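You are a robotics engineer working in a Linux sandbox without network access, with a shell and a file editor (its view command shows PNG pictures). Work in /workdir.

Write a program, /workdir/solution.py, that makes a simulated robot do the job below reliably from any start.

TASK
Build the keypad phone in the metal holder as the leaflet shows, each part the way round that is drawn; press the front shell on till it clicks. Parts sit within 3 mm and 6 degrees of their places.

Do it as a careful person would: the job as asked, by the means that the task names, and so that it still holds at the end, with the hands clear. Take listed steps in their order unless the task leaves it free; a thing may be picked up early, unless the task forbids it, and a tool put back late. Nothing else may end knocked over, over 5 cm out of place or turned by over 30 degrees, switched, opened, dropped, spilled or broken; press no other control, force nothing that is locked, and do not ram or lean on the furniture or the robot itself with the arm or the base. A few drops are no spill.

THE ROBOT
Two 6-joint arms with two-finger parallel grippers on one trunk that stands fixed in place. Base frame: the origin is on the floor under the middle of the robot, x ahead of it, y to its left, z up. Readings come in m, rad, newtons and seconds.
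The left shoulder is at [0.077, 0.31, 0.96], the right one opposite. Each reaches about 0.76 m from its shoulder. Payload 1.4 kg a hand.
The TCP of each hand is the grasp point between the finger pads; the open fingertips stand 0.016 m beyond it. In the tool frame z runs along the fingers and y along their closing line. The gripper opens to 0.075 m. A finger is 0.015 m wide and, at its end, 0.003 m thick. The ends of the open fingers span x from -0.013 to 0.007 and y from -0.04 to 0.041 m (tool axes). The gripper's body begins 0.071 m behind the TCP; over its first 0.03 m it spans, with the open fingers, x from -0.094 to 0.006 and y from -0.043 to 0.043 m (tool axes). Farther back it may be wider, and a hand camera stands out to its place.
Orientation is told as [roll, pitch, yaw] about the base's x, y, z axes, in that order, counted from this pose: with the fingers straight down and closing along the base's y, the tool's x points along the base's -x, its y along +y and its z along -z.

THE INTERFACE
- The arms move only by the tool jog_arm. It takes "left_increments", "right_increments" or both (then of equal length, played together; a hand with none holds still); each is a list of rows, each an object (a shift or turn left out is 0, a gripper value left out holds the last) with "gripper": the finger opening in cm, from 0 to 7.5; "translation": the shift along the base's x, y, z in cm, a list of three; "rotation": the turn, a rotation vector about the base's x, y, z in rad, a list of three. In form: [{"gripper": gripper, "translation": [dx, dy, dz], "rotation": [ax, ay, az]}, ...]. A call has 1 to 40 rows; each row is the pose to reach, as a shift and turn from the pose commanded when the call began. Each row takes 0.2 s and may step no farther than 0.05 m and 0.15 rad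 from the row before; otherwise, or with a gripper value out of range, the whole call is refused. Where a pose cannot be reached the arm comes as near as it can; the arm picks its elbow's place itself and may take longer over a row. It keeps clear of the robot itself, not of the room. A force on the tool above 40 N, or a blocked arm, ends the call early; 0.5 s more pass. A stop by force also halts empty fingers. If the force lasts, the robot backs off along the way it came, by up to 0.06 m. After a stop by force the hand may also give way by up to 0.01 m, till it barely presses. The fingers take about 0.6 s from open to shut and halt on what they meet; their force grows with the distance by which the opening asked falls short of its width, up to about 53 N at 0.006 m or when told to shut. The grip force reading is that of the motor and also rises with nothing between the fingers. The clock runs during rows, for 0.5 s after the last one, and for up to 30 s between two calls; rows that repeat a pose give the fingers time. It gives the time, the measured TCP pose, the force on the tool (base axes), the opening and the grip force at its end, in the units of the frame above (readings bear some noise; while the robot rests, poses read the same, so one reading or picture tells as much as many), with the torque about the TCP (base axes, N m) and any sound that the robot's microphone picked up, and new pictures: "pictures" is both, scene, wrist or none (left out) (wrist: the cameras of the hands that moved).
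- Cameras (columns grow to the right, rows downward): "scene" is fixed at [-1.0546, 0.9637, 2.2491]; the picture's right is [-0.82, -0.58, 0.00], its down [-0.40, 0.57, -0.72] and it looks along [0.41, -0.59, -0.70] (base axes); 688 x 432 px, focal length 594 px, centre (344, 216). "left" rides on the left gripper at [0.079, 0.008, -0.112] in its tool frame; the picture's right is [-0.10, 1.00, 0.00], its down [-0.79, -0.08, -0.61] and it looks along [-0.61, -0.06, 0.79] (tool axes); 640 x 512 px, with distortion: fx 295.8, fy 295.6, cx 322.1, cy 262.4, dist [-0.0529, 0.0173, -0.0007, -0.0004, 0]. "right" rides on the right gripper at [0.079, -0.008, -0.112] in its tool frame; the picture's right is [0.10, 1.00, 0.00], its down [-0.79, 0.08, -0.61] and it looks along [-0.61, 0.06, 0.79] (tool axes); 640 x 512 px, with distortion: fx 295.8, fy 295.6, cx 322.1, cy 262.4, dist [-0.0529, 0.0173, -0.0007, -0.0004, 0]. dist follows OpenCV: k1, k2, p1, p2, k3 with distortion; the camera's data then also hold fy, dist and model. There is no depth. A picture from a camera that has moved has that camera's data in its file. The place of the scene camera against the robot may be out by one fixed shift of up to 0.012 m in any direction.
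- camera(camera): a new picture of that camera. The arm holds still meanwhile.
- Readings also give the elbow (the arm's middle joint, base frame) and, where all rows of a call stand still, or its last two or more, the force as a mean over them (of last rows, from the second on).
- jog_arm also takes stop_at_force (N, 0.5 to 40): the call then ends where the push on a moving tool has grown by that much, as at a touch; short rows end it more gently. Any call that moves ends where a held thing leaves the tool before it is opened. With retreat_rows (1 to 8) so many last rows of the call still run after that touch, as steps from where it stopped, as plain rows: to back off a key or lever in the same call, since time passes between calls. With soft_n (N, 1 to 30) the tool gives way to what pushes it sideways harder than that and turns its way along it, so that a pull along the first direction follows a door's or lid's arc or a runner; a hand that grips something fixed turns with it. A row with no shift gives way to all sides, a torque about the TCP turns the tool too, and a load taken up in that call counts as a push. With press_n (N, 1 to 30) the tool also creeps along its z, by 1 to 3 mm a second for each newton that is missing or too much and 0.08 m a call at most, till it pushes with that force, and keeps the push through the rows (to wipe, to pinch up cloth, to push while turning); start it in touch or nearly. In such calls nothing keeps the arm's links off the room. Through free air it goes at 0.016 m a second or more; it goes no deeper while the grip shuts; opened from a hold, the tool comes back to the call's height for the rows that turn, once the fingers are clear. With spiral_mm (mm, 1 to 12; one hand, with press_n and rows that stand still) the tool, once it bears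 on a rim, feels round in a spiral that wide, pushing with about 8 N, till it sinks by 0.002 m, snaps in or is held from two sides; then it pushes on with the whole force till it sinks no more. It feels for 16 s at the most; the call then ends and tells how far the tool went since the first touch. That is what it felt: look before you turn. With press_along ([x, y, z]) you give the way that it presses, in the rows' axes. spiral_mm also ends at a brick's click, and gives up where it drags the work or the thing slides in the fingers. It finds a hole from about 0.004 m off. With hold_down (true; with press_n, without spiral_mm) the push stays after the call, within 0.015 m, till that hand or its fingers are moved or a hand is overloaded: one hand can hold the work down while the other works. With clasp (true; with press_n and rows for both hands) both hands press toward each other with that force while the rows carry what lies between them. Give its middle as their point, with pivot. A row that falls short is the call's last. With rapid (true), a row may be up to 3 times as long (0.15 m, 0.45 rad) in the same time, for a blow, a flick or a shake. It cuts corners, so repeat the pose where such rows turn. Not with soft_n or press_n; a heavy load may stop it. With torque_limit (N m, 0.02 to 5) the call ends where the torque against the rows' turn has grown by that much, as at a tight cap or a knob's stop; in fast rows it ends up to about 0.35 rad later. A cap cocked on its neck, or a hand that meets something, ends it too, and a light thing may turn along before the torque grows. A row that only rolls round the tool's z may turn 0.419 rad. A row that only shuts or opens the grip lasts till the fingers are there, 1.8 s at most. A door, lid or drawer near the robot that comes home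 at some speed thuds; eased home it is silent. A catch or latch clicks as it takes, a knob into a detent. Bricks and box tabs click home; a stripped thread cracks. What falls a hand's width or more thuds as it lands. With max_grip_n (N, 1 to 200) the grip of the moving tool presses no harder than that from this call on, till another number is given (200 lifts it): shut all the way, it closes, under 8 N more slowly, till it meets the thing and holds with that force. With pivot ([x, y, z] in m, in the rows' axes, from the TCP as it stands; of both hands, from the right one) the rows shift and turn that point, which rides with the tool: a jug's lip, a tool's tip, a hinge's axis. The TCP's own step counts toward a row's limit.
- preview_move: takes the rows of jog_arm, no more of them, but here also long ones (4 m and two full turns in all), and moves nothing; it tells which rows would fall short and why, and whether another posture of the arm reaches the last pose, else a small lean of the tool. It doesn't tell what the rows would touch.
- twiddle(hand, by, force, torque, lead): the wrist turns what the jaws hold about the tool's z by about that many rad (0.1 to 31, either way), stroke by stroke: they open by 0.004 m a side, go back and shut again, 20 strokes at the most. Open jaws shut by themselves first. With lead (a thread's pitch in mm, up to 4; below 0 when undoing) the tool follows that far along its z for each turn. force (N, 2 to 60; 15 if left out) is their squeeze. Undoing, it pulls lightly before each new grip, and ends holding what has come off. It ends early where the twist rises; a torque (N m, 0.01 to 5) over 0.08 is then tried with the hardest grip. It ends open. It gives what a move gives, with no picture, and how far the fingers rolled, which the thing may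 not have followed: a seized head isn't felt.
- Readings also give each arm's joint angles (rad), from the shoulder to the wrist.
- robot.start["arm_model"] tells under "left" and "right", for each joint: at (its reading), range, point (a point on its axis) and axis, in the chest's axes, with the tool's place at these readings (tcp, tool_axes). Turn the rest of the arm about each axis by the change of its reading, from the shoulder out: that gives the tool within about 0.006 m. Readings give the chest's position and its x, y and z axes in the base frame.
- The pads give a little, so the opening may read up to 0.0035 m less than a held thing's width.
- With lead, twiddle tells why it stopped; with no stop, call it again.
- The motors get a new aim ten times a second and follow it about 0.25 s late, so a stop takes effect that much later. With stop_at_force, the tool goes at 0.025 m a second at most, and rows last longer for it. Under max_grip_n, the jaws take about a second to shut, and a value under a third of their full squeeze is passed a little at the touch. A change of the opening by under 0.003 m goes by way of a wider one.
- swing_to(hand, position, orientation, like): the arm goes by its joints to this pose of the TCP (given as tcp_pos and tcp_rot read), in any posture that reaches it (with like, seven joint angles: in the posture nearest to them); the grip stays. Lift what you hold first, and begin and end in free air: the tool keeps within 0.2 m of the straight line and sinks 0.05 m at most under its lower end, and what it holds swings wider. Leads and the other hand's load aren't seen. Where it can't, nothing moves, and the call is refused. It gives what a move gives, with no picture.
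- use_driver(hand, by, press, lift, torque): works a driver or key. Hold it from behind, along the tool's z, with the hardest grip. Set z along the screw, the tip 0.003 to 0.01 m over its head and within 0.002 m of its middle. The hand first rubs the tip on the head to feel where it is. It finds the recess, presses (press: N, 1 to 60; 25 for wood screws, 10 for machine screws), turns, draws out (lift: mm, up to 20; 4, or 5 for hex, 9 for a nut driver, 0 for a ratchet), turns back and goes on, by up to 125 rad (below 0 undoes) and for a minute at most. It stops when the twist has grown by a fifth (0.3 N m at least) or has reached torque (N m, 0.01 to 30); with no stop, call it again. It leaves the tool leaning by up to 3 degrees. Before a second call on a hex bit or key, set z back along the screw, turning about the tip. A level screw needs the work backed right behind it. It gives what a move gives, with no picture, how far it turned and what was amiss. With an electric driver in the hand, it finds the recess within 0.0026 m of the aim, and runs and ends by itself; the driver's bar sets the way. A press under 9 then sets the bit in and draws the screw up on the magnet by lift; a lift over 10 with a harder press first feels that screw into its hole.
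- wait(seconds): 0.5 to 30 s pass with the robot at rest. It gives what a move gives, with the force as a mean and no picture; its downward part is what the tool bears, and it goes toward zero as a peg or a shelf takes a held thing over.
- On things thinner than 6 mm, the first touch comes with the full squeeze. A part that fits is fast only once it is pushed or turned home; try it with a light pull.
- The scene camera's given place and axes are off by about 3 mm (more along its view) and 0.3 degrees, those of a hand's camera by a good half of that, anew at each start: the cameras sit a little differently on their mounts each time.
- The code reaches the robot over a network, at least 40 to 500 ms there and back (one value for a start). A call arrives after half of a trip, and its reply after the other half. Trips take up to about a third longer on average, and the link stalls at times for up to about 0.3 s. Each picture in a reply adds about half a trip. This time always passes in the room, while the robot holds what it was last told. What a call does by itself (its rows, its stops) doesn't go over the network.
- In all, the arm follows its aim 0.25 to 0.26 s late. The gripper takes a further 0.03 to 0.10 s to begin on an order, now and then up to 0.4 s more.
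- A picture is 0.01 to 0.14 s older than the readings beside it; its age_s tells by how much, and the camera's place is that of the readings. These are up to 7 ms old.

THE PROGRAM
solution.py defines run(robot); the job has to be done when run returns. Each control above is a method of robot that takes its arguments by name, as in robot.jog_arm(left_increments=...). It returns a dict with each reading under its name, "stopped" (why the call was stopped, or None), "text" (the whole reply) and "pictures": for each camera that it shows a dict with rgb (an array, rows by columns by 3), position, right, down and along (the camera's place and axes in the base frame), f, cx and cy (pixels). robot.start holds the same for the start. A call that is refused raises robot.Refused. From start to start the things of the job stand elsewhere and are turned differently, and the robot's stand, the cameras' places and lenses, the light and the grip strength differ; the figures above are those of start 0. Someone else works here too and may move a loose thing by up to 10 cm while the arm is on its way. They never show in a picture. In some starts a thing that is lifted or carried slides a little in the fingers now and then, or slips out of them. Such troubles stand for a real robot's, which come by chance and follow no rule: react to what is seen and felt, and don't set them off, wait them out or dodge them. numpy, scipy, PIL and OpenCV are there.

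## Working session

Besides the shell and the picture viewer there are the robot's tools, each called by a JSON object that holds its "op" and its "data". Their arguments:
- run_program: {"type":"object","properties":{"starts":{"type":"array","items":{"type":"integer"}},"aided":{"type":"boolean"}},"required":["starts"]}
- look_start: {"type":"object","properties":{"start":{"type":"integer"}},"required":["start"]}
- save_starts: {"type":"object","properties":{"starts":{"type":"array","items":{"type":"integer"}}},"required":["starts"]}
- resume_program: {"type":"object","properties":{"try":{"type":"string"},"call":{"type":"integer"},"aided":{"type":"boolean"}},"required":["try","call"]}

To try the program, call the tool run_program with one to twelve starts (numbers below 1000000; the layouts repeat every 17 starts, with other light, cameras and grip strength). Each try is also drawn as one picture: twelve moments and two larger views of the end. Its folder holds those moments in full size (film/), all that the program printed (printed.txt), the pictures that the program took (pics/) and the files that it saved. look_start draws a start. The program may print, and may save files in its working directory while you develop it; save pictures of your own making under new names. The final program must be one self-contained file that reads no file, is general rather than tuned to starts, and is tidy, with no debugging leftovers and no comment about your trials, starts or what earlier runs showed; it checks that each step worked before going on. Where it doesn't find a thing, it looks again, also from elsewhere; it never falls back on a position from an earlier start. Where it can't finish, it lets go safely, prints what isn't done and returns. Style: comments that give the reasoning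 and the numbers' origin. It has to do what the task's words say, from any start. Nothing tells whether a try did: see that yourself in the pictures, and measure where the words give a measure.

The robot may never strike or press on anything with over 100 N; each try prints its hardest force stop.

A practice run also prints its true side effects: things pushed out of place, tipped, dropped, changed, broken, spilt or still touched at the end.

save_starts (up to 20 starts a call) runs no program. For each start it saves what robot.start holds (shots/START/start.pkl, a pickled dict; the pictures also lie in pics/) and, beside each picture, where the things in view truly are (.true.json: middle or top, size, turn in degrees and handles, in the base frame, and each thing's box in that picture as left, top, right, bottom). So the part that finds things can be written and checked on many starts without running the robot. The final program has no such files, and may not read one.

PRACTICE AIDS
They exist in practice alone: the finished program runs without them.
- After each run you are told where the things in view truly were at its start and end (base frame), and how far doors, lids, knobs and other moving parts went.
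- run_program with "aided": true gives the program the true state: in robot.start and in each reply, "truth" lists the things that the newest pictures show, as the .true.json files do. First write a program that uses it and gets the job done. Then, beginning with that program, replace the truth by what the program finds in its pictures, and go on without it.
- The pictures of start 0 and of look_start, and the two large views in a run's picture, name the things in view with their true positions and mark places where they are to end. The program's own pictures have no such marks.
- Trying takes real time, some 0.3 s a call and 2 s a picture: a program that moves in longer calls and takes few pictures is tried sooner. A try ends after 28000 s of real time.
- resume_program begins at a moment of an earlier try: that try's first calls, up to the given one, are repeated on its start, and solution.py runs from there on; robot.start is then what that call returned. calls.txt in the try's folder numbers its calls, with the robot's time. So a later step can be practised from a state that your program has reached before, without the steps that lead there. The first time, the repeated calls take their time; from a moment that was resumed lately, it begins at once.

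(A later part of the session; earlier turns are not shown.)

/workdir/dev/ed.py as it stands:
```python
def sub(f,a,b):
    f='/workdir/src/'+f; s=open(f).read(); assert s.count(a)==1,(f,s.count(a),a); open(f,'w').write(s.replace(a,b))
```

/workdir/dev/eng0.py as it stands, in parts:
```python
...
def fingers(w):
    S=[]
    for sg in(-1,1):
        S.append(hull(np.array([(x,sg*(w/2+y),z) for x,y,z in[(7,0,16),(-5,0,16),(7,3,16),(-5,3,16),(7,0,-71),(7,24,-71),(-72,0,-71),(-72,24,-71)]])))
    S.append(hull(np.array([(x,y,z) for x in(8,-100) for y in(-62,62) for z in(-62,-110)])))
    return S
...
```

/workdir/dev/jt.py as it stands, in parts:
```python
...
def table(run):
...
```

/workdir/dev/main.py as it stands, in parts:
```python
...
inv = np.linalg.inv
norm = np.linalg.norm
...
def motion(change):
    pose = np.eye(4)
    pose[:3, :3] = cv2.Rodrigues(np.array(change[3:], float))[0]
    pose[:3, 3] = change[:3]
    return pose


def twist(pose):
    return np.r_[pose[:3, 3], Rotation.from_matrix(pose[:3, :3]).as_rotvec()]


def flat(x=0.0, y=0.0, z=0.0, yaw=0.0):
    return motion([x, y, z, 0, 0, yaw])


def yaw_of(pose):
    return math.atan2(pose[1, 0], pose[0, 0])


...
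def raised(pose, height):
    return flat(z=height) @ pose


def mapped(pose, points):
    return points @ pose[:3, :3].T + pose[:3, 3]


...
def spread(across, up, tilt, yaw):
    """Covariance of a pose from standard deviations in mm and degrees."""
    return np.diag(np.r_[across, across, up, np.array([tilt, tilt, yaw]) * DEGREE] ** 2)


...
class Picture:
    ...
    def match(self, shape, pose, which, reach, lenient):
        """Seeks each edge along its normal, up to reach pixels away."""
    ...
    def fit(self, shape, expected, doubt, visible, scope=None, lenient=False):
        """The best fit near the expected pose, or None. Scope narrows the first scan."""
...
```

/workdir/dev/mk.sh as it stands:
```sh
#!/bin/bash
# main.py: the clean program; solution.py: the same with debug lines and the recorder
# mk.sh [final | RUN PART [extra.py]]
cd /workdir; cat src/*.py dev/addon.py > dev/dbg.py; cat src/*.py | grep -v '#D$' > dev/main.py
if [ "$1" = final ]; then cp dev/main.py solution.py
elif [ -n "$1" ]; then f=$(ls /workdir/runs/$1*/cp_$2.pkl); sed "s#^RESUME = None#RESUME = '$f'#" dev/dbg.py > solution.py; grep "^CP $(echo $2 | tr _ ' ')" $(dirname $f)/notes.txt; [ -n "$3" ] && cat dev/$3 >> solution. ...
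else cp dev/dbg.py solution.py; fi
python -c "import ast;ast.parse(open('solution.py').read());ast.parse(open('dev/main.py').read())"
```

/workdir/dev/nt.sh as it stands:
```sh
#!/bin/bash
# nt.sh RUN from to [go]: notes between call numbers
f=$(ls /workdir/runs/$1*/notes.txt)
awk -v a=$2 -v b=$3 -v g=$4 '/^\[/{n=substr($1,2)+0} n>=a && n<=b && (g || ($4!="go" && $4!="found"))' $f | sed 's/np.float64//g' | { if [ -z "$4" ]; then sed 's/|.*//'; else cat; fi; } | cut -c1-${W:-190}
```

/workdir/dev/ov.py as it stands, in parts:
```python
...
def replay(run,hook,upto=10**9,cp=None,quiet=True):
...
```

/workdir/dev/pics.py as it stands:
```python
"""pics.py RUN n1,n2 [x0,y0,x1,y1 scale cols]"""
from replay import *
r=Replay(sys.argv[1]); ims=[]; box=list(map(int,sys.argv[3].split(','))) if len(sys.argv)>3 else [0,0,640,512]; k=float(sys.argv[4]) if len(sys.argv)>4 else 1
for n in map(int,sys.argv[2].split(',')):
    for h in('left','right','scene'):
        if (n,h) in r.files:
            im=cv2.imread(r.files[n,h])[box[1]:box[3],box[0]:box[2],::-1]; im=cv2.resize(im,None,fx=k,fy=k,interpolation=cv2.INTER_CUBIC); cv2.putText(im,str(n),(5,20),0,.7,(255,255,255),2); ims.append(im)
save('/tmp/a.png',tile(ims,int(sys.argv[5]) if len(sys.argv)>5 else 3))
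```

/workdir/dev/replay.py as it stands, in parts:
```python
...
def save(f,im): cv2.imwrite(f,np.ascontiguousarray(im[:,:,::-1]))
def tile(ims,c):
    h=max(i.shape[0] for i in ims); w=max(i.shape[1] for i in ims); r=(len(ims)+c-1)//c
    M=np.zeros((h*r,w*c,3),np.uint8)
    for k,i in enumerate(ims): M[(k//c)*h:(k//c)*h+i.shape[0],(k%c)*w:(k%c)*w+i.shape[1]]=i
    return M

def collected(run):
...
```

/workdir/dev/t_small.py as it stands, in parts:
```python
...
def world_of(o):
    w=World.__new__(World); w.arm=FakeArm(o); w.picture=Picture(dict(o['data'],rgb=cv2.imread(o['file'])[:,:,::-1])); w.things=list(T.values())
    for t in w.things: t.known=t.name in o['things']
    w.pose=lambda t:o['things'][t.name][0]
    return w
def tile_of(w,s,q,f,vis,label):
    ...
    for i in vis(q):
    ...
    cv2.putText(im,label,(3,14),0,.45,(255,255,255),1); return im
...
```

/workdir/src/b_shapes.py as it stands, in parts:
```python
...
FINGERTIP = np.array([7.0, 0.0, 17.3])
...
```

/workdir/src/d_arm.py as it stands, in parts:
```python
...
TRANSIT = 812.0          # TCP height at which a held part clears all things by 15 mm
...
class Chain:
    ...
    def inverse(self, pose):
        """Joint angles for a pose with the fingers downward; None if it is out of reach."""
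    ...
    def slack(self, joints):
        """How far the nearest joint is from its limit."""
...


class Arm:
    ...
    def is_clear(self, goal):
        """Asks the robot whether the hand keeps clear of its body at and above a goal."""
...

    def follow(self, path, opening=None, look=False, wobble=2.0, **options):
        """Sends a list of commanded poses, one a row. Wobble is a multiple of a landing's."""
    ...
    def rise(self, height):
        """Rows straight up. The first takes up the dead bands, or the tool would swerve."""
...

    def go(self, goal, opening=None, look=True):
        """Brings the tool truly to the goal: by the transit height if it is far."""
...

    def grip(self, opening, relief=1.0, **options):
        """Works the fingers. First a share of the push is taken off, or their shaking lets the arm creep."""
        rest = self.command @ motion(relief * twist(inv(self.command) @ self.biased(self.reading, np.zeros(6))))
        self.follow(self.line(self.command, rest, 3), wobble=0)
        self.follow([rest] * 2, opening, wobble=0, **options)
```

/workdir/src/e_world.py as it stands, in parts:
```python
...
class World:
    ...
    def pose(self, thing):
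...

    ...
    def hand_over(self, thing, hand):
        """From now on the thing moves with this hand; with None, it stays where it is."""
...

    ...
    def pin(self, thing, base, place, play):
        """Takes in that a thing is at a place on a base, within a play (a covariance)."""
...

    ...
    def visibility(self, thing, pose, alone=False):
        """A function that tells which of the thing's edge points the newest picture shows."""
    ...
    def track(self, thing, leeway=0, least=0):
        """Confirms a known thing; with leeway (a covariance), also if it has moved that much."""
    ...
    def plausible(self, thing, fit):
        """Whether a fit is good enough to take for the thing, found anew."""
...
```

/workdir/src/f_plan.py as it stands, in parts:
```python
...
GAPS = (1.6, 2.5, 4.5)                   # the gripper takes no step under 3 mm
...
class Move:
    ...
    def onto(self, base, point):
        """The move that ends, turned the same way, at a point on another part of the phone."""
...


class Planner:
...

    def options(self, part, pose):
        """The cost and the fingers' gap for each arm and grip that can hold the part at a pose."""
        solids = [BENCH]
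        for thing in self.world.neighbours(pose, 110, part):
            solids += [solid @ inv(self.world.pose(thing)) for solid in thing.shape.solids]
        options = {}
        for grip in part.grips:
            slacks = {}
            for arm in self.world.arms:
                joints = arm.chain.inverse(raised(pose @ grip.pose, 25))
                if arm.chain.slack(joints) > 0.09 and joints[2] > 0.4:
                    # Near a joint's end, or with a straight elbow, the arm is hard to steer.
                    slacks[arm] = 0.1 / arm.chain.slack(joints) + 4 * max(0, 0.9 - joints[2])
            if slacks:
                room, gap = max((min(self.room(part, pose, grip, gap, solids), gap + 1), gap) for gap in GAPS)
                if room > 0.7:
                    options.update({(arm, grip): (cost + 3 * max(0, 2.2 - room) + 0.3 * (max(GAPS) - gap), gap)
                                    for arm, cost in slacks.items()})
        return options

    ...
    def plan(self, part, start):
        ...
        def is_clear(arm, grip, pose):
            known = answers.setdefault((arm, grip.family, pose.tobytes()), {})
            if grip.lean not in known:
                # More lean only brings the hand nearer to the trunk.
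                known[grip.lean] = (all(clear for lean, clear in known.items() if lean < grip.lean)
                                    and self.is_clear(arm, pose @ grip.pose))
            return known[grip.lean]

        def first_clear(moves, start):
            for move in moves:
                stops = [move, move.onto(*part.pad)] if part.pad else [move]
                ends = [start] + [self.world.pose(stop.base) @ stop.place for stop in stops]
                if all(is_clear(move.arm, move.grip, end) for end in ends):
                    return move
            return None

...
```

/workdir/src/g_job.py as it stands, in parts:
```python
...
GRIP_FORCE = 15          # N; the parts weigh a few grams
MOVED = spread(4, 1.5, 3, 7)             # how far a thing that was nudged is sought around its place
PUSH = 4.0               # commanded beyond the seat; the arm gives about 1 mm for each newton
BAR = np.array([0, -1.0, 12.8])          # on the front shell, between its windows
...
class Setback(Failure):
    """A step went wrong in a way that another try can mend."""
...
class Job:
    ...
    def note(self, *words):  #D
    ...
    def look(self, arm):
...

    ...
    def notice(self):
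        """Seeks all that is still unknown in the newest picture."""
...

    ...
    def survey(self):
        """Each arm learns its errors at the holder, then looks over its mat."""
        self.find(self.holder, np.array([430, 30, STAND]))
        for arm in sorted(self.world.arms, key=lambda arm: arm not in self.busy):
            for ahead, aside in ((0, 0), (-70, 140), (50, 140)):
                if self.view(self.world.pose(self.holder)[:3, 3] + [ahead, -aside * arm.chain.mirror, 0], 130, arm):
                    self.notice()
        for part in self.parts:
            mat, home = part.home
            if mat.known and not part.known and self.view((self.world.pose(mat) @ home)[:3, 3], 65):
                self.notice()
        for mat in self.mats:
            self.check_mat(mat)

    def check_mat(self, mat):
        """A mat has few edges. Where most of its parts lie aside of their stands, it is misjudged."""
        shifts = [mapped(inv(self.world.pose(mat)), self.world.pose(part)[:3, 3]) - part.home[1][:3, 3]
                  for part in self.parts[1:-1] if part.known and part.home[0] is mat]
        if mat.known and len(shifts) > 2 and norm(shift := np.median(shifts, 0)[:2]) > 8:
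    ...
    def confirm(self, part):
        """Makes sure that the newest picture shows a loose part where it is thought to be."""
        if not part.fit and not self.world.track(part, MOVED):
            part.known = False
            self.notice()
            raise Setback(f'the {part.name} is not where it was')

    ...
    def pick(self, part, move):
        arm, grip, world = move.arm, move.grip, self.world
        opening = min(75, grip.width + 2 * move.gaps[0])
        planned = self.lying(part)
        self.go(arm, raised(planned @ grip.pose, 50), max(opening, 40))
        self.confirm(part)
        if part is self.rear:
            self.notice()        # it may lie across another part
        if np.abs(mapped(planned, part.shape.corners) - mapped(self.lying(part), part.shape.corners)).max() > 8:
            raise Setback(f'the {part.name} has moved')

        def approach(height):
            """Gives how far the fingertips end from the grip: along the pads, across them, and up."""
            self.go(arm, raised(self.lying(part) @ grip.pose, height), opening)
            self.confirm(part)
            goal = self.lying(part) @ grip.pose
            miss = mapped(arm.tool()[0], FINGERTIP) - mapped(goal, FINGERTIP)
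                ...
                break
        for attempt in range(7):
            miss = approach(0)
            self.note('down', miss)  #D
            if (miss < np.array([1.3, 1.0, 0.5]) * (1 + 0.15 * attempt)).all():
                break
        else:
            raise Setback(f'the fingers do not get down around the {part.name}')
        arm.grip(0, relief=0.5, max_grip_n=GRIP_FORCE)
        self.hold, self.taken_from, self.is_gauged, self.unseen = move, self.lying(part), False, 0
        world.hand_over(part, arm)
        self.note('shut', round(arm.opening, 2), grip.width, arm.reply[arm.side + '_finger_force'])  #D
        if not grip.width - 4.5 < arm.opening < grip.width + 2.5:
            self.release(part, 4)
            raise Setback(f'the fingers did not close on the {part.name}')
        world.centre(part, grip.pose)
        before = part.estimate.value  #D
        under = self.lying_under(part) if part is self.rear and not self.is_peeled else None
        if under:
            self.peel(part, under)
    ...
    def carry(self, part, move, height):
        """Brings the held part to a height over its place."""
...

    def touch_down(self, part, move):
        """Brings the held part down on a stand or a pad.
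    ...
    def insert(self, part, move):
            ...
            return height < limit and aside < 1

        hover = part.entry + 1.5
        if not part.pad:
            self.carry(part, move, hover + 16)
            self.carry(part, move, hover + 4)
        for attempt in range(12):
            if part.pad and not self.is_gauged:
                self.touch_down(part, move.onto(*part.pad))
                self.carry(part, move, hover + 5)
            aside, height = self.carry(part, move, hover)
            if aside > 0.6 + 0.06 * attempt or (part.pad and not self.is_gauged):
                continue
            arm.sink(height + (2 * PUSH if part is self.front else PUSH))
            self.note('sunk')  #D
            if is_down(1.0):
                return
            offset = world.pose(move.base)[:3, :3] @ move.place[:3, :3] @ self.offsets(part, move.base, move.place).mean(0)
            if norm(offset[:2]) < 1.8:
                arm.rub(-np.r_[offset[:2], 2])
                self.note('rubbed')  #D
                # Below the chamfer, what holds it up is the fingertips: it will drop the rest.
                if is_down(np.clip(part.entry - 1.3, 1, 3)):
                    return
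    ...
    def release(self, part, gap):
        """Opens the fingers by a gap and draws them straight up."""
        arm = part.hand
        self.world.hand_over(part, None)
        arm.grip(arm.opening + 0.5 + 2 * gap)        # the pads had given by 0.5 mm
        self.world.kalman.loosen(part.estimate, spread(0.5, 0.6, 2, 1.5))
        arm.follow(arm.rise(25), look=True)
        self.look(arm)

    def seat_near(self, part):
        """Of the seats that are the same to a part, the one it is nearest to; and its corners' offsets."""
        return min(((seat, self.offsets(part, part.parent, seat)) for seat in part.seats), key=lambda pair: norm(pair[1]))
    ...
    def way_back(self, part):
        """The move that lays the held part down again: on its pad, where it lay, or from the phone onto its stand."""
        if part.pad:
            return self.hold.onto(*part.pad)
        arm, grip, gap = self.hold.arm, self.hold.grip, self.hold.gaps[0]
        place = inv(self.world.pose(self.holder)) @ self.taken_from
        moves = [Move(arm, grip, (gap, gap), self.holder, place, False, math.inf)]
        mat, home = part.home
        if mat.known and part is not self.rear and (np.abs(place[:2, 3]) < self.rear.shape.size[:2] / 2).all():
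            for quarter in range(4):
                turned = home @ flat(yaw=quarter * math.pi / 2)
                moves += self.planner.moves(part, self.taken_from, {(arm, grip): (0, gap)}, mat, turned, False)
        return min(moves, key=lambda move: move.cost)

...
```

```bash
cd /workdir/dev; cat ov.py; cat t_view.py | head -40; rm -f /tmp/a.png; python pics.py 025_start51 170,172,176,179 200,60,440,260 2 4
```

```text
"""ov.py RUN [cp] n1,n2,.. [thing] [scale]: replays with the current code and tiles overlays at those calls"""
import sys,io,contextlib,re,os; from replay import *; import dbg; from dbg import *
def replay(run,hook,upto=10**9,cp=None,quiet=True):
    r=Replay(run); src=open(r.d+'/solution.py').read(); m=re.search(r"^RESUME = '(.*)'",src,re.M); job=None
    if m or cp:
        f=f'{r.d}/cp_{cp}.pkl' if cp else m.group(1); r.start={} if m else r.start
        job=load_state(r,f)
    else: job=Job(r)
    r.index()
    o=Job.look
    def look(s,arm):
        o(s,arm); hook(s,r.n)
        if r.n>=upto: raise End('done')
    Job.look=look; dbg.LIMIT=99
    def is_clear(s,goal):
        return r.preview()
    try:
        with contextlib.redirect_stdout(io.StringIO() if quiet else sys.stdout):
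            dbg.restore=lambda j:job; dbg._run(r) if job else None
    except (End,Failure) as e: print(e)
    finally: Job.look=o
    return job
def crop(job,thing,scale,half=None):
    w=job.world; im=overlay(w,scale)
    if not thing: return im
    t=[t for t in w.things if t.name.startswith(thing)][0]
    p=mapped(inv(w.arm.camera()[0])@w.pose(t),np.zeros((1,3))); c=w.picture.project(p)[0]*scale; h=half or 240
    im=np.pad(im,((h,h),(h,h),(0,0))); x,y=np.clip(c,0,np.array(im.shape[1::-1])-2*h).astype(int); return im[y:y+2*h,x:x+2*h].copy()
if __name__=='__main__':
    a=sys.argv[1:]; run=a.pop(0); cp=None if a[0][0].isdigit() else a.pop(0); ns=list(map(int,a[0].split(','))); thing=a[1] if len(a)>1 else ''; scale=int(a[2]) if len(a)>2 else (4 if thing else 1); ims=[]
    def hook(job,n):
        if n in ns:
            im=crop(job,thing,scale); cv2.putText(im,str(n),(5,20),0,.7,(255,255,255),2); ims.append(im)
    replay(run,hook,max(ns),cp,quiet=not os.environ.get('V'))
    save('/tmp/a.png',tile(ims,3 if len(ims)!=4 else 2))
"""t_view.py PART RUN:n .. : the fit of a part in given looks, at the pose the filter had"""
from t_small import *
import t_small
t_small.S=int(os.environ.get('S',310)); name=sys.argv[1]; part=T[name]; s=part.shape; ims=[]; cache={}
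for a in sys.argv[2:]:
    run,ns=a.split(':'); L=cache.setdefault(run,collected(run))
    for n in map(int,ns.split(',')):
        o=[o for o in L if o['n']==n][-1]; w=world_of(o); p,held,inst,sh=o['things'][name]; q=inv(o['cam'])@p; vis=w.visibility(part,q); k=float(os.environ.get('D',3))
        f=w.picture.fit(s,q,spread(k,k,k/2,k/2),vis,lenient=held)
        print(run,n,'logged',round(sh,2),'now',f and (round(f.share,2),{k:round(float(v),2) for k,v in f.shares.items()},len(f.shown),twist(inv(q)@f.pose)),'tilt',round(math.acos(abs(q[:3,3]@q[:3,2])/norm(q[:3,3]))/DEGREE),'dist',round(norm(q[:3,3])))
        ims.append(tile_of(w,s,f.pose if f else q,f,vis,f'{run[-2:]}/{n}'))
save(os.environ.get('O','/tmp/a.png'),tile(ims,4))
```

```bash
cd /workdir/dev; cat > t_land.py <<'EOF'
import sys, glob, re, numpy as np
from jt import table
np.set_printoptions(precision=2, suppress=True, linewidth=220)
rows=[]
for d in sorted(glob.glob('/workdir/runs/02[345]_*'))+sorted(glob.glob('/workdir/runs/015_*')):
    run=d.split('/')[-1]; go={}
    for l in open(d+'/notes.txt'):
        m=re.match(r'\[(\d+) .*?\] go \[(.*?)\]',l)
        if m: go[int(m[1])]=np.array(m[2].split(),float)
    prev={}
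    for n,s,k,c,rd,jc,jr,r in table(run):
        if n in go and s in prev and np.linalg.norm((prev[s]-rd)[:3,3])<12:
            rad=rd[:2,3]-np.array([77,310 if s=='left' else -310]); rad/=np.linalg.norm(rad)
            rows.append([jr[2],go[n][:2]@rad,go[n][0]*-rad[1]+go[n][1]*rad[0],go[n][2],(c-rd)[2,3],len(rows) and 0])
        prev[s]=rd
R=np.array(rows)
for a,b in ((0,.6),(.6,.7),(.7,.8),(.8,.9),(.9,1.05),(1.05,1.2),(1.2,1.4),(1.4,1.7),(1.7,3)):
    m=(R[:,0]>=a)&(R[:,0]<b)
    if m.sum(): print(a,b,m.sum(),'rms radial/tang/up',np.sqrt((R[m,1:4]**2).mean(0)),'cmd-read z pct',np.percentile(R[m,4],[2,25,50,75,98]))
EOF
python t_land.py
```

```text
0 0.6 1 rms radial/tang/up [0.44 1.23 6.82] cmd-read z pct [2.31 2.31 2.31 2.31 2.31]
0.6 0.7 25 rms radial/tang/up [0.86 0.71 1.64] cmd-read z pct [-4.41 -2.92 -1.99 -0.72  1.62]
0.7 0.8 37 rms radial/tang/up [0.68 0.53 1.41] cmd-read z pct [-5.23 -4.03 -3.22 -2.3  -1.4 ]
0.8 0.9 58 rms radial/tang/up [0.96 0.85 1.48] cmd-read z pct [-5.78 -4.23 -3.55 -2.72 -1.25]
0.9 1.05 129 rms radial/tang/up [0.8  0.64 1.1 ] cmd-read z pct [-5.05 -4.08 -3.44 -2.74 -1.12]
1.05 1.2 93 rms radial/tang/up [0.8  0.66 1.08] cmd-read z pct [-5.05 -4.   -3.22 -2.78 -0.83]
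1.2 1.4 101 rms radial/tang/up [0.8  0.66 4.64] cmd-read z pct [-5.35 -3.95 -3.41 -2.71 93.83]
1.4 1.7 371 rms radial/tang/up [0.7  0.61 0.84] cmd-read z pct [-4.59 -3.46 -2.97 -2.37 -1.16]
1.7 3 301 rms radial/tang/up [0.68 0.6  0.73] cmd-read z pct [-3.91 -2.78 -2.26 -1.75 -0.67]
```

View /tmp/a.png

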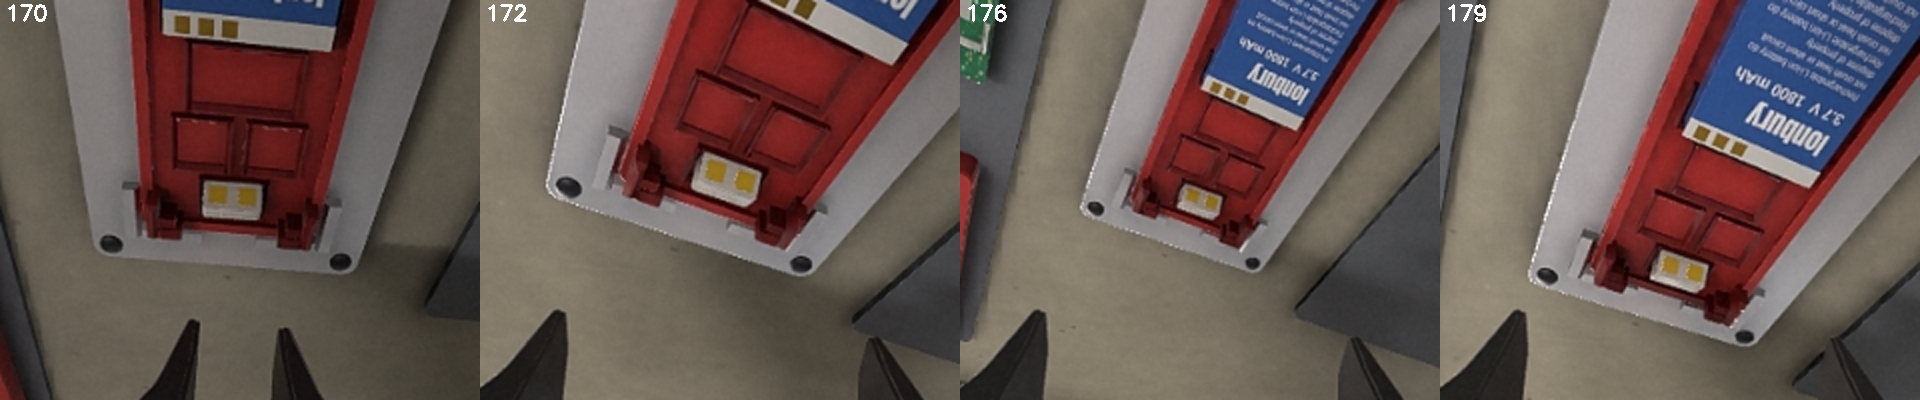

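```bash
cd /workdir/dev; python jt.py 025_start51 31 35 | cut -c1-200; python jt.py 025_start51 46 49| cut -c1-200; python jt.py 025_start51 60 64| cut -c1-200; W=150 bash nt.sh 025_start52 166 200 | tail -42; rm -f /tmp/a.png; python pics.py 025_start51 32,35,46,49 100,60,540,420 1 4
```

```text
31 l 12 read [ 0.538  1.217  0.688  1.049  1.155 -1.441] cmd-read mrad [ 2.  5.  0. -4. -3.  1.] mm [-1.1 -1.5 -2.5] [-2.2, 2.1, 0.3]
32 l 11 read [ 0.54   1.226  0.715  1.015  1.155 -1.446] cmd-read mrad [ 1.  5. -4. -1. -3.  6.] mm [-0.6 -1.2 -1.5] [-2.6, 1.6, 0.7]
33 l 1 read [ 0.54   1.231  0.692  1.026  1.155 -1.445] cmd-read mrad [  1.  -5.  18. -10.  -1.   2.] mm [-1.9  0.4 -2.2] [-2.5, 2.2, -0.6]
34 l 2 read [ 0.54   1.221  0.724  0.999  1.155 -1.441] cmd-read mrad [  0.   5. -14.  17.  -1.  -2.] mm [-1.4  0.3  0.4] [2.0, -1.8, 0.3]
35 l 2 read [ 0.54   1.218  0.728  0.995  1.155 -1.442] cmd-read mrad [ -0.  -1. -10.   7.   1.   2.] mm [ 1.1 -0.3  3.1] [4.6, -2.4, -0.6]
46 l 13 read [ 0.571  1.245  0.665  1.039  1.252 -1.399] cmd-read mrad [ 1.  2. -2. -1. -6.  1.] mm [-0.6 -1.6 -0.6] [0.1, 0.0, 0.5]
47 l 1 read [ 0.569  1.241  0.663  1.04   1.253 -1.4  ] cmd-read mrad [ 2.  1.  2. -1. -3.  0.] mm [-1.2 -1.4 -0.8] [-10.0, 5.7, 1.2]
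48 l 2 read [ 0.571  1.243  0.653  1.045  1.251 -1.398] cmd-read mrad [-0. -2. 12. -7. -2. -2.] mm [-1.   0.6 -2.3] [-2.6, 1.2, 0.8]
49 l 3 read [ 0.57   1.241  0.646  1.05   1.25  -1.399] cmd-read mrad [ 0. -7.  8. -3.  2. -1.] mm [-0.1  0.3  1.3] [10.4, -5.1, -1.5]
60 l 14 read [ 0.57   1.247  0.667  1.032  1.25  -1.403] cmd-read mrad [ 1.  0.  3. -2. -5.  4.] mm [-1.5 -1.1 -1. ] [4.6, -1.9, 1.0]
61 l 14 read [ 0.569  1.248  0.662  1.038  1.247 -1.404] cmd-read mrad [ 2. -3. 10. -9. -2.  5.] mm [-1.  -1.3 -0.8] [1.7, 0.0, -0.1]
62 l 1 read [ 0.567  1.248  0.661  1.042  1.246 -1.406] cmd-read mrad [ 2. -6. 10. -9. -0.  5.] mm [-0.3 -1.5  1. ] [6.2, -2.3, -1.0]
63 l 2 read [ 0.569  1.248  0.665  1.037  1.248 -1.405] cmd-read mrad [ 1. -7.  6. -5. -3.  4.] mm [-0.  -1.2  2.3] [-0.9, -1.1, -0.4]
64 l 5 read [ 0.566  1.228  0.6    1.117  1.248 -1.405] cmd-read mrad [ 2. -9.  2.  0.  1.  1.] mm [ 0.3 -1.2  4.5] [-6.5, 3.8, -0.2]
[166 472s l] PLAN motor left lean 20 tip 2.9 width 12.0 gaps (4.5, 4.5) to rear shell 0 yaw 0 cost 1.8 
[169 486s l] hover [0.47 1.23 8.93] 
[170 489s l] down [0.54 0.25 0.48] 
[172 492s l] shut 11.0 12.0 16.6 
[173 493s l] slid [ 0.12  1.62  1.32  0.05 -0.01 -0.  ] 0.6129032258064516 
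[173 493s l] lifted 11.0 [ 0.86  0.01  0.88 -0.01  0.05  0.  ] [ 0.1   1.64  1.47  0.03 -0.   -0.  ] 
[174 499s l] at [-0.25 -0.18 17.83] 0.32 [0.22 1.82 1.59] [0.6, -0.2, 0.4] 
[175 502s l] at [-0.55 -0.93  0.64] 1.09 [0.19 1.75 1.53] [2.4, -0.5, 0.2] 
[176 505s l] TOUCH [-0.68 -0.8  -0.82 -0.7 ] [-1.1, 0.4, 2.2] 
[176 505s l] at [-0.28 -1.33  0.04] 1.36 [0.14 0.32 0.15] [-1.1, 0.4, 2.2] 
[177 509s l] at [-1.33  0.96 11.19] 1.64 [0.13 0.34 0.25] [-0.2, 0.0, 0.7] 
[178 512s l] at [0.72 0.81 4.04] 1.11 [0.12 0.33 0.24] [0.6, -1.1, 0.5] 
[179 516s l] at [ 0.23 -0.43  4.59] 0.49 [0.12 0.32 0.24] [1.6, -1.0, -0.1] 
[180 518s l] sunk 
[180 518s l] at [ 1.26 -0.47  1.72] 1.35 [0.12 0.32 0.24] [2.6, 0.1, 2.9] 
[181 522s l] rubbed 
[181 522s l] at [1.24 0.11 1.68] 1.26 [0.12 0.32 0.24] [-4.7, 2.0, 3.9] 
[182 526s l] at [-0.65 -0.5   1.8 ] 0.83 [0.11 0.32 0.24] [-5.2, 2.8, 1.6] 
[183 530s l] at [0.28 0.06 6.22] 0.3 [0.11 0.31 0.24] [0.5, 0.5, 1.9] 
[184 532s l] sunk 
[184 532s l] at [0.66 0.61 1.73] 0.91 [0.12 0.31 0.24] [-1.1, 0.9, 2.4] 
[185 537s l] rubbed 
[185 537s l] at [0.88 0.89 1.73] 1.26 [0.12 0.31 0.24] [-1.3, 1.4, 4.2] 
[186 540s l] at [-0.75 -0.22  3.9 ] 0.79 [0.11 0.31 0.24] [-1.2, 0.8, 0.7] 
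[187 543s l] sunk 
[187 543s l] at [0.32 0.62 1.67] 0.7 [0.11 0.31 0.24] [4.8, -1.9, 2.6] 
[188 547s l] rubbed 
[188 547s l] at [0.81 0.9  1.72] 1.23 [0.11 0.31 0.24] [1.8, -0.6, 2.5] 
[189 550s l] at [-0.39  0.43  6.35] 0.59 [0.11 0.3  0.24] [0.1, 0.5, 0.3] 
[190 553s l] sunk 
[190 553s l] at [0.07 0.29 1.69] 0.3 [0.11 0.31 0.24] [1.8, -0.6, 4.0] 
[191 557s l] rubbed 
[191 557s l] at [0.6  0.85 1.73] 1.05 [0.11 0.31 0.24] [-2.6, 1.7, 3.7] 
[192 561s l] at [ 1.76 -1.34  2.33] 2.22 [0.1  0.3  0.24] [2.8, -2.3, 0.5] 
[193 564s l] at [0.13 0.69 5.22] 0.72 [0.1  0.29 0.24] [-0.8, 1.4, 0.4] 
[194 567s l] sunk 
[194 567s l] at [0.11 0.45 1.68] 0.47 [0.11 0.3  0.24] [3.4, -1.6, 2.8] 
[195 571s l] rubbed 
[195 571s l] at [0.42 0.85 1.66] 0.96 [0.11 0.3  0.24] [2.3, -1.1, 5.1] 
[200 581s l] SEAT motor [0.74 0.89 1.4 ] 1.18 [0.84 2.05 1.97 0.76] 
Trying again: the motor is not down in its seat.
```

View /tmp/a.png

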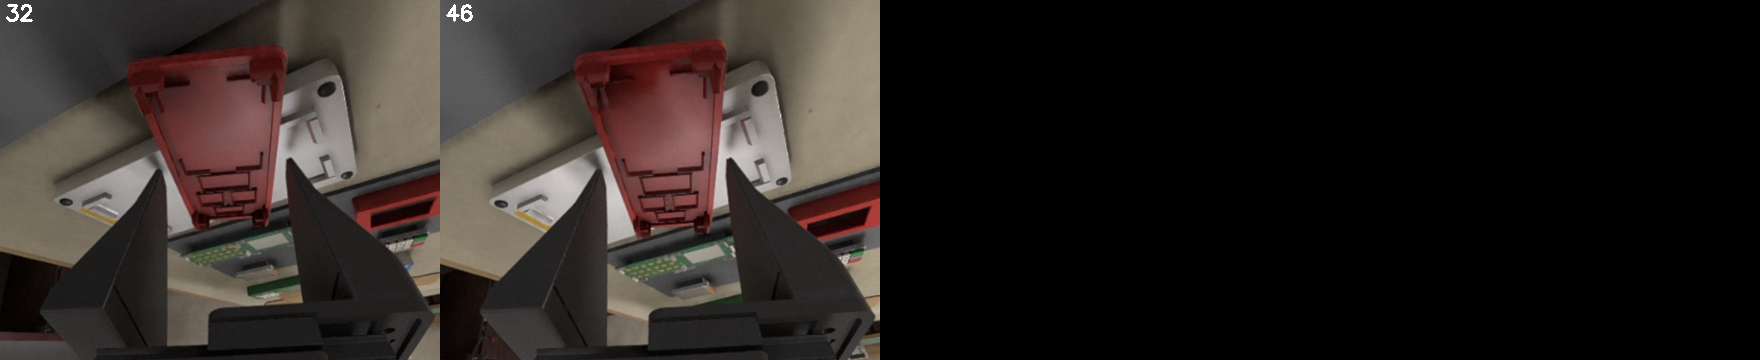

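```bash
cd /workdir/dev; cat > t_creep.py <<'EOF'
import sys, glob, re, numpy as np
from jt import table
np.set_printoptions(precision=1, suppress=True, linewidth=220)
P=[];Q=[]
for d in sorted(glob.glob('/workdir/runs/02[345]_*'))+sorted(glob.glob('/workdir/runs/015_*')):
    run=d.split('/')[-1]; T=list(table(run))
    for i in range(2,len(T)):
        n,s,k,c,rd,jc,jr,r=T[i]
        w0,w1=T[i-1][7][s+'_grip_width'],r[s+'_grip_width']
        if k==2 and T[i-1][1]==s and T[i-2][1]==s and abs(w1-w0)>0.002:
            a,b=T[i-2],T[i-1]
            row=[jr[2],(a[3]-a[4])[2,3],(b[3]-a[3])[2,3],(b[4]-a[4])[2,3],(rd-b[4])[2,3],(rd-a[4])[2,3],np.linalg.norm((rd-a[4])[:2,3]),(c-rd)[2,3]]
            (P if w1<w0 else Q).append(row)
for name,R in (('close',np.array(P)),('open',np.array(Q))):
    print(name,'cols: cmd-read before, relief, dz in relief, dz in grip, dz total, dxy total, cmd-read after')
    for a,b in ((0,.8),(.8,1.05),(1.05,1.4),(1.4,1.7),(1.7,3)):
        m=(R[:,0]>=a)&(R[:,0]<b)
        if m.sum(): print(a,b,m.sum(),'mean',R[m,1:].mean(0),'sd',R[m,1:].std(0),'dz range',R[m,5].min().round(1),R[m,5].max().round(1))
EOF
python t_creep.py;  python jt.py 025_start52 169 173 | cut -c1-200
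```

```text
close cols: cmd-read before, relief, dz in relief, dz in grip, dz total, dxy total, cmd-read after
0 0.8 6 mean [-2.2  2.5  1.5 -0.9  0.6  1.1 -0.3] sd [1.3 0.1 1.2 1.4 1.7 0.6 1.5] dz range -1.0 4.2
0.8 1.05 25 mean [-3.5  2.5  0.4 -0.6 -0.2  0.8 -0.8] sd [0.9 0.2 0.6 0.8 0.9 0.6 0.9] dz range -2.5 1.3
1.05 1.4 22 mean [-3.5  2.3  0.3 -0.6 -0.3  0.5 -0.9] sd [0.7 0.2 0.7 0.6 0.6 0.4 0.7] dz range -1.7 1.1
1.4 1.7 50 mean [-3.   2.1  0.2 -0.6 -0.4  0.6 -0.6] sd [0.6 0.2 0.3 0.5 0.5 0.3 0.6] dz range -1.4 0.4
1.7 3 67 mean [-2.2  1.6  0.  -0.3 -0.3  0.6 -0.3] sd [0.6 0.3 0.3 0.4 0.4 0.4 0.5] dz range -1.8 0.3
open cols: cmd-read before, relief, dz in relief, dz in grip, dz total, dxy total, cmd-read after
0 0.8 7 mean [-5.1  8.2  2.2  1.   3.2  1.3 -0.1] sd [3.1 2.3 1.5 1.4 1.2 0.7 1.4] dz range 1.4 5.1
0.8 1.05 37 mean [-7.8  9.5  1.1 -0.2  0.9  1.1  0.7] sd [1.2 1.1 0.9 1.  1.  0.4 1. ] dz range -1.5 4.1
1.05 1.4 28 mean [-7.8  9.1  0.9  0.1  1.   1.1  0.4] sd [1.4 1.4 0.6 0.5 0.6 0.5 0.5] dz range -0.1 2.6
1.4 1.7 61 mean [-7.2  8.5  0.9 -0.1  0.8  0.9  0.5] sd [1.6 1.4 0.4 0.4 0.5 0.4 0.6] dz range -0.4 1.8
1.7 3 37 mean [-6.   7.3  0.7 -0.1  0.7  0.8  0.7] sd [2.  2.2 0.3 0.3 0.3 0.5 0.6] dz range -0.1 1.4
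169 l 12 read [ 0.004  1.165  0.818  0.818  1.545 -0.027] cmd-read mrad [ 2.  7. -5.  3. -7.  1.] mm [-0.7 -2.4 -2.7] [-2.9, 0.1, 0.8]
170 l 11 read [ 0.007  1.184  0.819  0.804  1.543 -0.029] cmd-read mrad [-0.  0.  3. -1. -8.  3.] mm [-0.9 -1.3 -1.2] [0.5, 1.0, 0.3]
171 l 1 read [ 0.008  1.184  0.818  0.806  1.544 -0.029] cmd-read mrad [-2. -3.  2. -0. -5. -0.] mm [0.2 0.2 1.4] [-8.2, -0.1, -0.2]
172 l 2 read [ 0.006  1.184  0.815  0.81   1.542 -0.029] cmd-read mrad [-0. -3.  5. -5. -3.  1.] mm [ 0.3 -0.4  0.6] [-2.1, -0.1, 0.6]
173 l 5 read [ 0.006  1.156  0.767  0.886  1.544 -0.029] cmd-read mrad [-1. -9. -2.  2. -3. -2.] mm [1.5 0.2 5.1] [-7.5, -0.4, -0.9]
```

```bash
cd /workdir/dev; cat > prof.py <<'EOF'
import cProfile, pstats, sys, time
from ov import *
t=time.time(); pr=cProfile.Profile(); pr.enable()
replay(sys.argv[1],lambda job,n:None,int(sys.argv[2]))
pr.disable(); print(time.time()-t)
pstats.Stats(pr).sort_stats('cumtime').print_stats(32)
EOF
python prof.py 025_start56 150 2>&1 | cut -c1-150 | tail -42; cat ed.py
```

```text
diverged at 58: {'max_grip_n', 'left_increments'} vs {'left_increments'}
41.686514139175415
         19797145 function calls (19502128 primitive calls) in 41.498 seconds

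   Ordered by: cumulative time
   List reduced from 597 to 32 due to restriction <32>

   ncalls  tottime  percall  cumtime  percall filename:lineno(function)
        1    0.000    0.000   41.498   41.498 /workdir/dev/ov.py:3(replay)
        1    0.000    0.000   41.264   41.264 /workdir/dev/dbg.py:1815(run)
        1    0.000    0.000   34.161   34.161 /workdir/dev/dbg.py:1453(survey)
       10    0.001    0.000   31.496    3.150 /workdir/dev/dbg.py:1433(notice)
       43    0.088    0.002   31.491    0.732 /workdir/dev/dbg.py:1110(seek)
     1472    0.027    0.000   25.541    0.017 /workdir/dev/dbg.py:521(fit)
        4    0.000    0.000   21.314    5.329 /workdir/dev/dbg.py:1441(find)
     2475    0.878    0.000   19.953    0.008 /workdir/dev/dbg.py:493(refine)
       43    7.739    0.180    9.829    0.229 /workdir/dev/dbg.py:536(proposals)
    28597    1.439    0.000    8.079    0.000 /workdir/dev/dbg.py:421(edges)
       31    0.000    0.000    7.376    0.238 /workdir/dev/ov.py:11(look)
       31    0.001    0.000    7.375    0.238 /workdir/dev/dbg.py:1401(look)
       28    0.000    0.000    7.132    0.255 /workdir/dev/dbg.py:1389(go)
       31    0.000    0.000    7.123    0.230 /workdir/dev/dbg.py:1870(_collect)
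       31    0.002    0.000    7.123    0.230 /workdir/dev/dbg.py:1059(look)
       31    0.003    0.000    7.090    0.229 /workdir/dev/dbg.py:1043(track_all)
        2    0.000    0.000    6.911    3.456 /workdir/dev/dbg.py:1756(install)
        2    0.000    0.000    6.582    3.291 /workdir/dev/dbg.py:1735(advance)
     9023    0.296    0.000    6.209    0.001 /workdir/dev/dbg.py:984(visible)
      782    0.011    0.000    5.981    0.008 /workdir/dev/dbg.py:1007(fit_known)
     7081    1.072    0.000    5.243    0.001 /workdir/dev/dbg.py:433(match)
   123650    3.394    0.000    4.923    0.000 /workdir/dev/dbg.py:407(project)
   569172    4.640    0.000    4.640    0.000 {method 'reduce' of 'numpy.ufunc' objects}
     1116    0.694    0.001    4.540    0.004 /workdir/dev/dbg.py:466(scan)
    42498    2.420    0.000    4.511    0.000 /workdir/dev/dbg.py:104(hidden)
     8488    0.203    0.000    3.142    0.000 {built-in method builtins.sum}
       10    0.000    0.000    2.992    0.299 /workdir/dev/dbg.py:1419(view)
      391    0.001    0.000    2.948    0.008 /workdir/dev/dbg.py:1023(track)
        2    0.000    0.000    2.684    1.342 /workdir/dev/dbg.py:1508(pick)
        1    0.000    0.000    2.384    2.384 /workdir/dev/dbg.py:1634(insert)
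    25924    0.586    0.000    2.210    0.000 /workdir/dev/dbg.py:40(twist)


def sub(f,a,b):
    f='/workdir/src/'+f; s=open(f).read(); assert s.count(a)==1,(f,s.count(a),a); open(f,'w').write(s.replace(a,b))
```

```bash
cd /workdir/dev; cat > e1.py <<'EOF'
from ed import sub
sub('f_plan.py','''    def options(self, part, pose):
        """The cost and the fingers' gap for each arm and grip that can hold the part at a pose."""
''','''    def strain(self, arm, tool):
        """The cost of working at a pose, or None if the arm cannot both get there and rise from there."""
        low = arm.chain.inverse(raised(tool, 10))
        high = arm.chain.inverse(raised(tool, 55)) if arm.chain.slack(low) > 0.09 else None
        if arm.chain.slack(high) < 0.09 or high[2] < 0.35:
            return None
        # Near a joint's end the arm is hard to steer; with the elbow under 0.8 rad it wanders by 3 mm.
        return 0.1 / arm.chain.slack(low) + 12 * max(0, 0.95 - low[2])

    def options(self, part, pose):
        """The cost and the fingers' gap for each arm and grip that can hold the part at a pose."""
''')
sub('f_plan.py','''            slacks = {}
            for arm in self.world.arms:
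                joints = arm.chain.inverse(raised(pose @ grip.pose, 25))
                if arm.chain.slack(joints) > 0.09 and joints[2] > 0.4:
                    # Near a joint's end, or with a straight elbow, the arm is hard to steer.
                    slacks[arm] = 0.1 / arm.chain.slack(joints) + 4 * max(0, 0.9 - joints[2])
            if slacks:
''','''            strains = {arm: cost for arm in self.world.arms if (cost := self.strain(arm, pose @ grip.pose))}
            if strains:
''')
sub('f_plan.py','for arm, cost in slacks.items()})','for arm, cost in strains.items()})')
sub('f_plan.py','''                known[grip.lean] = (all(clear for lean, clear in known.items() if lean < grip.lean)
                                    and self.is_clear(arm, pose @ grip.pose))
            return known[grip.lean]''','''                known[grip.lean] = (all(clear for lean, clear in known.items() if lean < grip.lean)
                                    and self.is_clear(arm, pose @ grip.pose))
            return known[grip.lean]''')
sub('f_plan.py','''                stops = [move, move.onto(*part.pad)] if part.pad else [move]
                ends = [start] + [self.world.pose(stop.base) @ stop.place for stop in stops]
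                if all(is_clear(move.arm, move.grip, end) for end in ends):''','''                stops = [move, move.onto(*part.pad)] if part.pad and move.seating else [move]
                ends = [start] + [self.world.pose(stop.base) @ stop.place for stop in stops]
                if all(self.strain(move.arm, end @ move.grip.pose) and is_clear(move.arm, move.grip, end)
                       for end in ends):''')
sub('g_job.py','''        if part.pad:
            return self.hold.onto(*part.pad)''','''        if part.pad and self.hold.seating:
            return self.hold.onto(*part.pad)''')
sub('g_job.py','''        else:
            arm.follow(arm.rise(25), look=True)
            self.look(arm)

    def advance''','''        elif arm.reading[2, 3] < TRANSIT:
            arm.follow(arm.rise(25), look=True)
            self.look(arm)

    def advance''')
# relief
sub('d_arm.py','''    def grip(self, opening, relief=1.0, **options):
        """Works the fingers. First a share of the push is taken off, or their shaking lets the arm creep."""
        rest = self.command @ motion(relief * twist(''','''    def grip(self, opening, **options):
        """Works the fingers.

        Their shaking lets the arm creep toward its command, so that is first
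        taken half way back. All the way, and a stretched arm would jump up.
        """
        rest = self.command @ motion(0.55 * twist(''')
sub('g_job.py','arm.grip(0, relief=0.5, max_grip_n=GRIP_FORCE)','arm.grip(0, max_grip_n=GRIP_FORCE)')
# regrip
sub('g_job.py','''                self.touch_down(part, move.onto(*part.pad))
                self.carry(part, move, hover + 5)
''','''                self.touch_down(part, move.onto(*part.pad))
                self.note('tips', mapped(inv(part.estimate.value), FINGERTIP)[2].round(2), move.grip.tip)  #D
                # Fingertips that reach this far down would land on the pocket's walls.
                if mapped(inv(part.estimate.value), FINGERTIP)[2] < min(move.grip.tip - 1.3, 1.6):
                    self.release(part, GAPS[1])
                    raise Setback(f'the {part.name} sits too deep in the fingers')
                self.carry(part, move, hover + 5)
''')
# tilted small parts, height on the stand
sub('g_job.py','''        if not part.fit and not self.world.track(part, MOVED):
            part.known = False
''','''        leeways = (MOVED, TIPPED) if part.shape.is_small else (MOVED,)
        if not part.fit and not any(self.world.track(part, leeway) for leeway in leeways):
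            part.known = False
''')
sub('g_job.py','''PUSH = 4.0 ''','''TIPPED = spread(2, 1.5, 14, 7)           # and a small part that may lean on its pocket's wall
PUSH = 4.0 ''')
sub('g_job.py','''        if part is self.rear:
            self.notice()        # it may lie across another part
''','''        mat, home = part.home
        if part is self.rear:
            self.notice()        # it may lie across another part
        elif part.shape.is_small and mat.known:
            # Pictures leave a small part's height in doubt by 2 mm; the stand under it does not.
            offset = inv(world.pose(mat) @ home) @ world.pose(part)
            if norm(offset[:3, 3]) < 7 and offset[2, 3] > -4:
                self.note('stand', offset[:3, 3])  #D
                world.pin(part, mat, home @ flat(*offset[:2, 3], 0, yaw_of(offset)), spread(50, 0.1, 0.3, 50))
''')
sub('g_job.py','''        world.hand_over(part, arm)
        self.note('shut\'''','''        world.hand_over(part, arm)
        part.lying = 6, 12       # from now on it may end up askew
        self.note('shut\'''')
EOF
python e1.py; cd ..; bash dev/mk.sh; cd dev; cat > t_tip.py <<'EOF'
from t_small import *
run=sys.argv[1]; L=collected(run); name=sys.argv[2]; part=T[name]
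for n in map(int,sys.argv[3].split(',')):
    o=[o for o in L if o['n']==n][-1]; w=world_of(o)
    print(n, o['things'].keys())
EOF
sed -n 1,60p t_small.py
```

```text
"""t_small.py PART[,PART] RUN.. : share at the logged pose, and whether a fit with leeway returns to it"""
import sys,os; from replay import *; from dbg import *
import dbg
holder,mats,parts=lay_out(); T={t.name:t for t in [holder]+mats+parts}
S=int(os.environ.get('S',200)); N=int(os.environ.get('N',6)); rng=np.random.default_rng(0); ims=[]
class FakeArm:
    def __init__(s,o): s.o=o; s.opening=o['opening']; s.mount=Estimate(o['mount'],None)
    def camera(s): return s.o['cam'],None
def world_of(o):
    w=World.__new__(World); w.arm=FakeArm(o); w.picture=Picture(dict(o['data'],rgb=cv2.imread(o['file'])[:,:,::-1])); w.things=list(T.values())
    for t in w.things: t.known=t.name in o['things']
    w.pose=lambda t:o['things'][t.name][0]
    return w
def tile_of(w,s,q,f,vis,label):
    pic=w.picture; u=pic.project(q[:3,3][None]+q[:3,2]*3)[0].round().astype(int); h=int(max(11,norm(s.size[:2])*.7)*296/norm(q[:3,3]))+1; k=S/(2*h)
    im=np.pad(pic.rgb,((h,h),(h,h),(0,0)))[u[1]:u[1]+2*h,u[0]:u[0]+2*h]; im=cv2.resize(np.clip(255*(im/255)**.7,0,255).astype(np.uint8),(S,S),interpolation=cv2.INTER_CUBIC)
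    for i in vis(q):
        v=np.round((pic.project(mapped(q,s.points[i:i+1]))[0]-u+h+.5)*k-.5).astype(int); cv2.circle(im,tuple(v.tolist()),1,(0,255,0) if f and i in f.found else (255,0,255),-1)
    cv2.putText(im,label,(3,14),0,.45,(255,255,255),1); return im
if __name__=='__main__':
  views=[(run,o) for run in sys.argv[2:] for o in collected(run)]
  for name in sys.argv[1].split(','):
    part=T[name]; s=part.shape; R={}; tiles=[]
    for run,o in views:
        if name not in o['things'] or 'holder' not in o['things']: continue
        p,held,inst,sh=o['things'][name]; q=inv(o['cam'])@p
        if norm(q[:3,3])>200 or (inst and not sh) or (name,run[-11:]) in () : continue
        bad=dict(x.split(':') for x in os.environ.get('BAD','earpiece023_start23:179 torch023_start18:254 loudspeaker023_start18:322').split())
        if o['n']>=int(bad.get(name+run,9999)): continue
        w=world_of(o); pic=w.picture
        if not pic.covers(mapped(q,s.points)).all(): continue
        vis=w.visibility(part,q)
        if len(vis(q))<.5*s.facing(inv(q)[:3,3]).sum(): continue
        kind='held' if held else 'phone' if norm((p-o['things']['holder'][0])[:2,3])<60 else 'loose'
        f=pic.fit(s,q,spread(.4,.4,1,1),vis,lenient=held); share=f.share if f else 0
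        if f: q=f.pose
        if held:
            tool=inv(o['mount']); A=adjoint(inv(inv(tool)@q)); L=A@SLID@A.T
        else: L=MOVED
        L=L+spread(.3,.3,.5,.5); errs=[]
        for k in range(2):
            e=q@motion(np.linalg.cholesky(L)@rng.normal(size=6)*k); g=pic.fit(s,e,L,w.visibility(part,e),lenient=held)
            d=min(norm(pic.project(mapped(g.pose@flat(yaw=math.tau*j/s.turns),s.points))-pic.project(mapped(q,s.points)),axis=1).mean() for j in (range(s.turns) if name!='motor' else np.arange(0,4,.03))) if g else 9
            errs+=[d,g.share if g else 0]
        R.setdefault(kind,[]).append([share]+errs); tiles.append((share,tile_of(w,s,q,f,vis,f'{run[-2:]}/{o["n"]} {share:.2f} {errs[0]:.1f}')))
    for kind,r in R.items():
        r=np.array(r); print(f'{name:12s}{kind:6s}{len(r):4d} share',np.percentile(r[:,0],[0,5,25,50]),'false slides',((r[:,1]>1.2)&(r[:,2]>r[:,0]+.1)).sum(),'| perturbed: back',(r[:,3]<1.2).mean().round(2),'wrong&high',((r[:,3]>1.2)&(r[:,4]>.68)).sum())
    tiles.sort(key=lambda t:t[0]); ims+=[tiles[min(int(i),len(tiles)-1)][1] for i in (np.linspace(0,1,N)**3*(len(tiles)-1)*.6).round()+np.arange(N)]
  save('/tmp/a.png',tile(ims,N))
```

```bash
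cd /workdir/dev; cat > t_tip.py <<'EOF'
from t_small import *
import t_small
t_small.S=300
run=sys.argv[1]; L=collected(run); name=sys.argv[2]; part=T[name]; s=part.shape; ims=[]
o0=[o for o in L if o['n']==int(sys.argv[3])][-1]; rel=inv(o0['things']['holder'][0])@o0['things'][name][0]
for n in map(int,sys.argv[4].split(',')):
    o=[o for o in L if o['n']==n][-1]; w=world_of(o); q=inv(o['cam'])@o['things']['holder'][0]@rel
    for lab,D in (('moved',MOVED),('tipped',TIPPED)):
        vis=w.visibility(part,q); f=w.picture.fit(s,q,D+spread(.3,.3,.5,.5),vis)
        print(n,lab,f and (round(f.share,2),f.shares,round(f.cost,1),twist(inv(q)@f.pose)*[1,1,1,57,57,57],w.plausible(part,f)))
    ims.append(tile_of(w,s,f.pose,f,vis,str(n)))
save('/tmp/a.png',tile(ims,4))
EOF
rm -f /tmp/a.png; python t_tip.py 025_start51 torch 167 170,172,176,179 | sed 's/np.float64//g'
```

```text
170 moved (0.87, {'outline': (0.9444444444444444), 'mark': (0.75)}, (3.6), array([-0.7 ,  6.01,  0.38,  3.34, -0.04,  0.8 ]), np.True_)
170 tipped (0.85, {'outline': (0.75), 'mark': (1.0)}, (3.7), array([-0.58,  3.62, -0.08, -8.26, -0.68,  1.22]), np.True_)
172 moved (0.77, {'outline': (0.8055555555555556), 'mark': (0.7083333333333334)}, (4.7), array([-0.2 ,  5.26, -0.2 ,  1.18, -4.53,  5.16]), np.True_)
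172 tipped (0.85, {'outline': (0.75), 'mark': (1.0)}, (3.8), array([  0.7 ,   1.74,  -0.54, -18.4 ,  -8.28,   5.74]), np.True_)
176 moved (0.72, {'outline': (0.6944444444444444), 'mark': (0.75)}, (2.3), array([-0.45,  4.11, -0.3 , -3.19, -0.81,  1.36]), np.True_)
176 tipped (0.68, {'outline': (0.6944444444444444), 'mark': (0.6666666666666666)}, (3.1), array([  0.34,   2.62,  -0.85, -10.93,  -5.3 ,   3.9 ]), np.False_)
179 moved (0.75, {'outline': (0.7777777777777778), 'mark': (0.7083333333333334)}, (2.7), array([-0.2 ,  4.91, -0.44, -0.93, -2.72,  3.34]), np.True_)
179 tipped (0.82, {'outline': (0.7297297297297297), 'mark': (0.9583333333333334)}, (3.3), array([ -0.12,   1.35,  -0.11, -23.31,  -1.27,   1.73]), np.True_)
```

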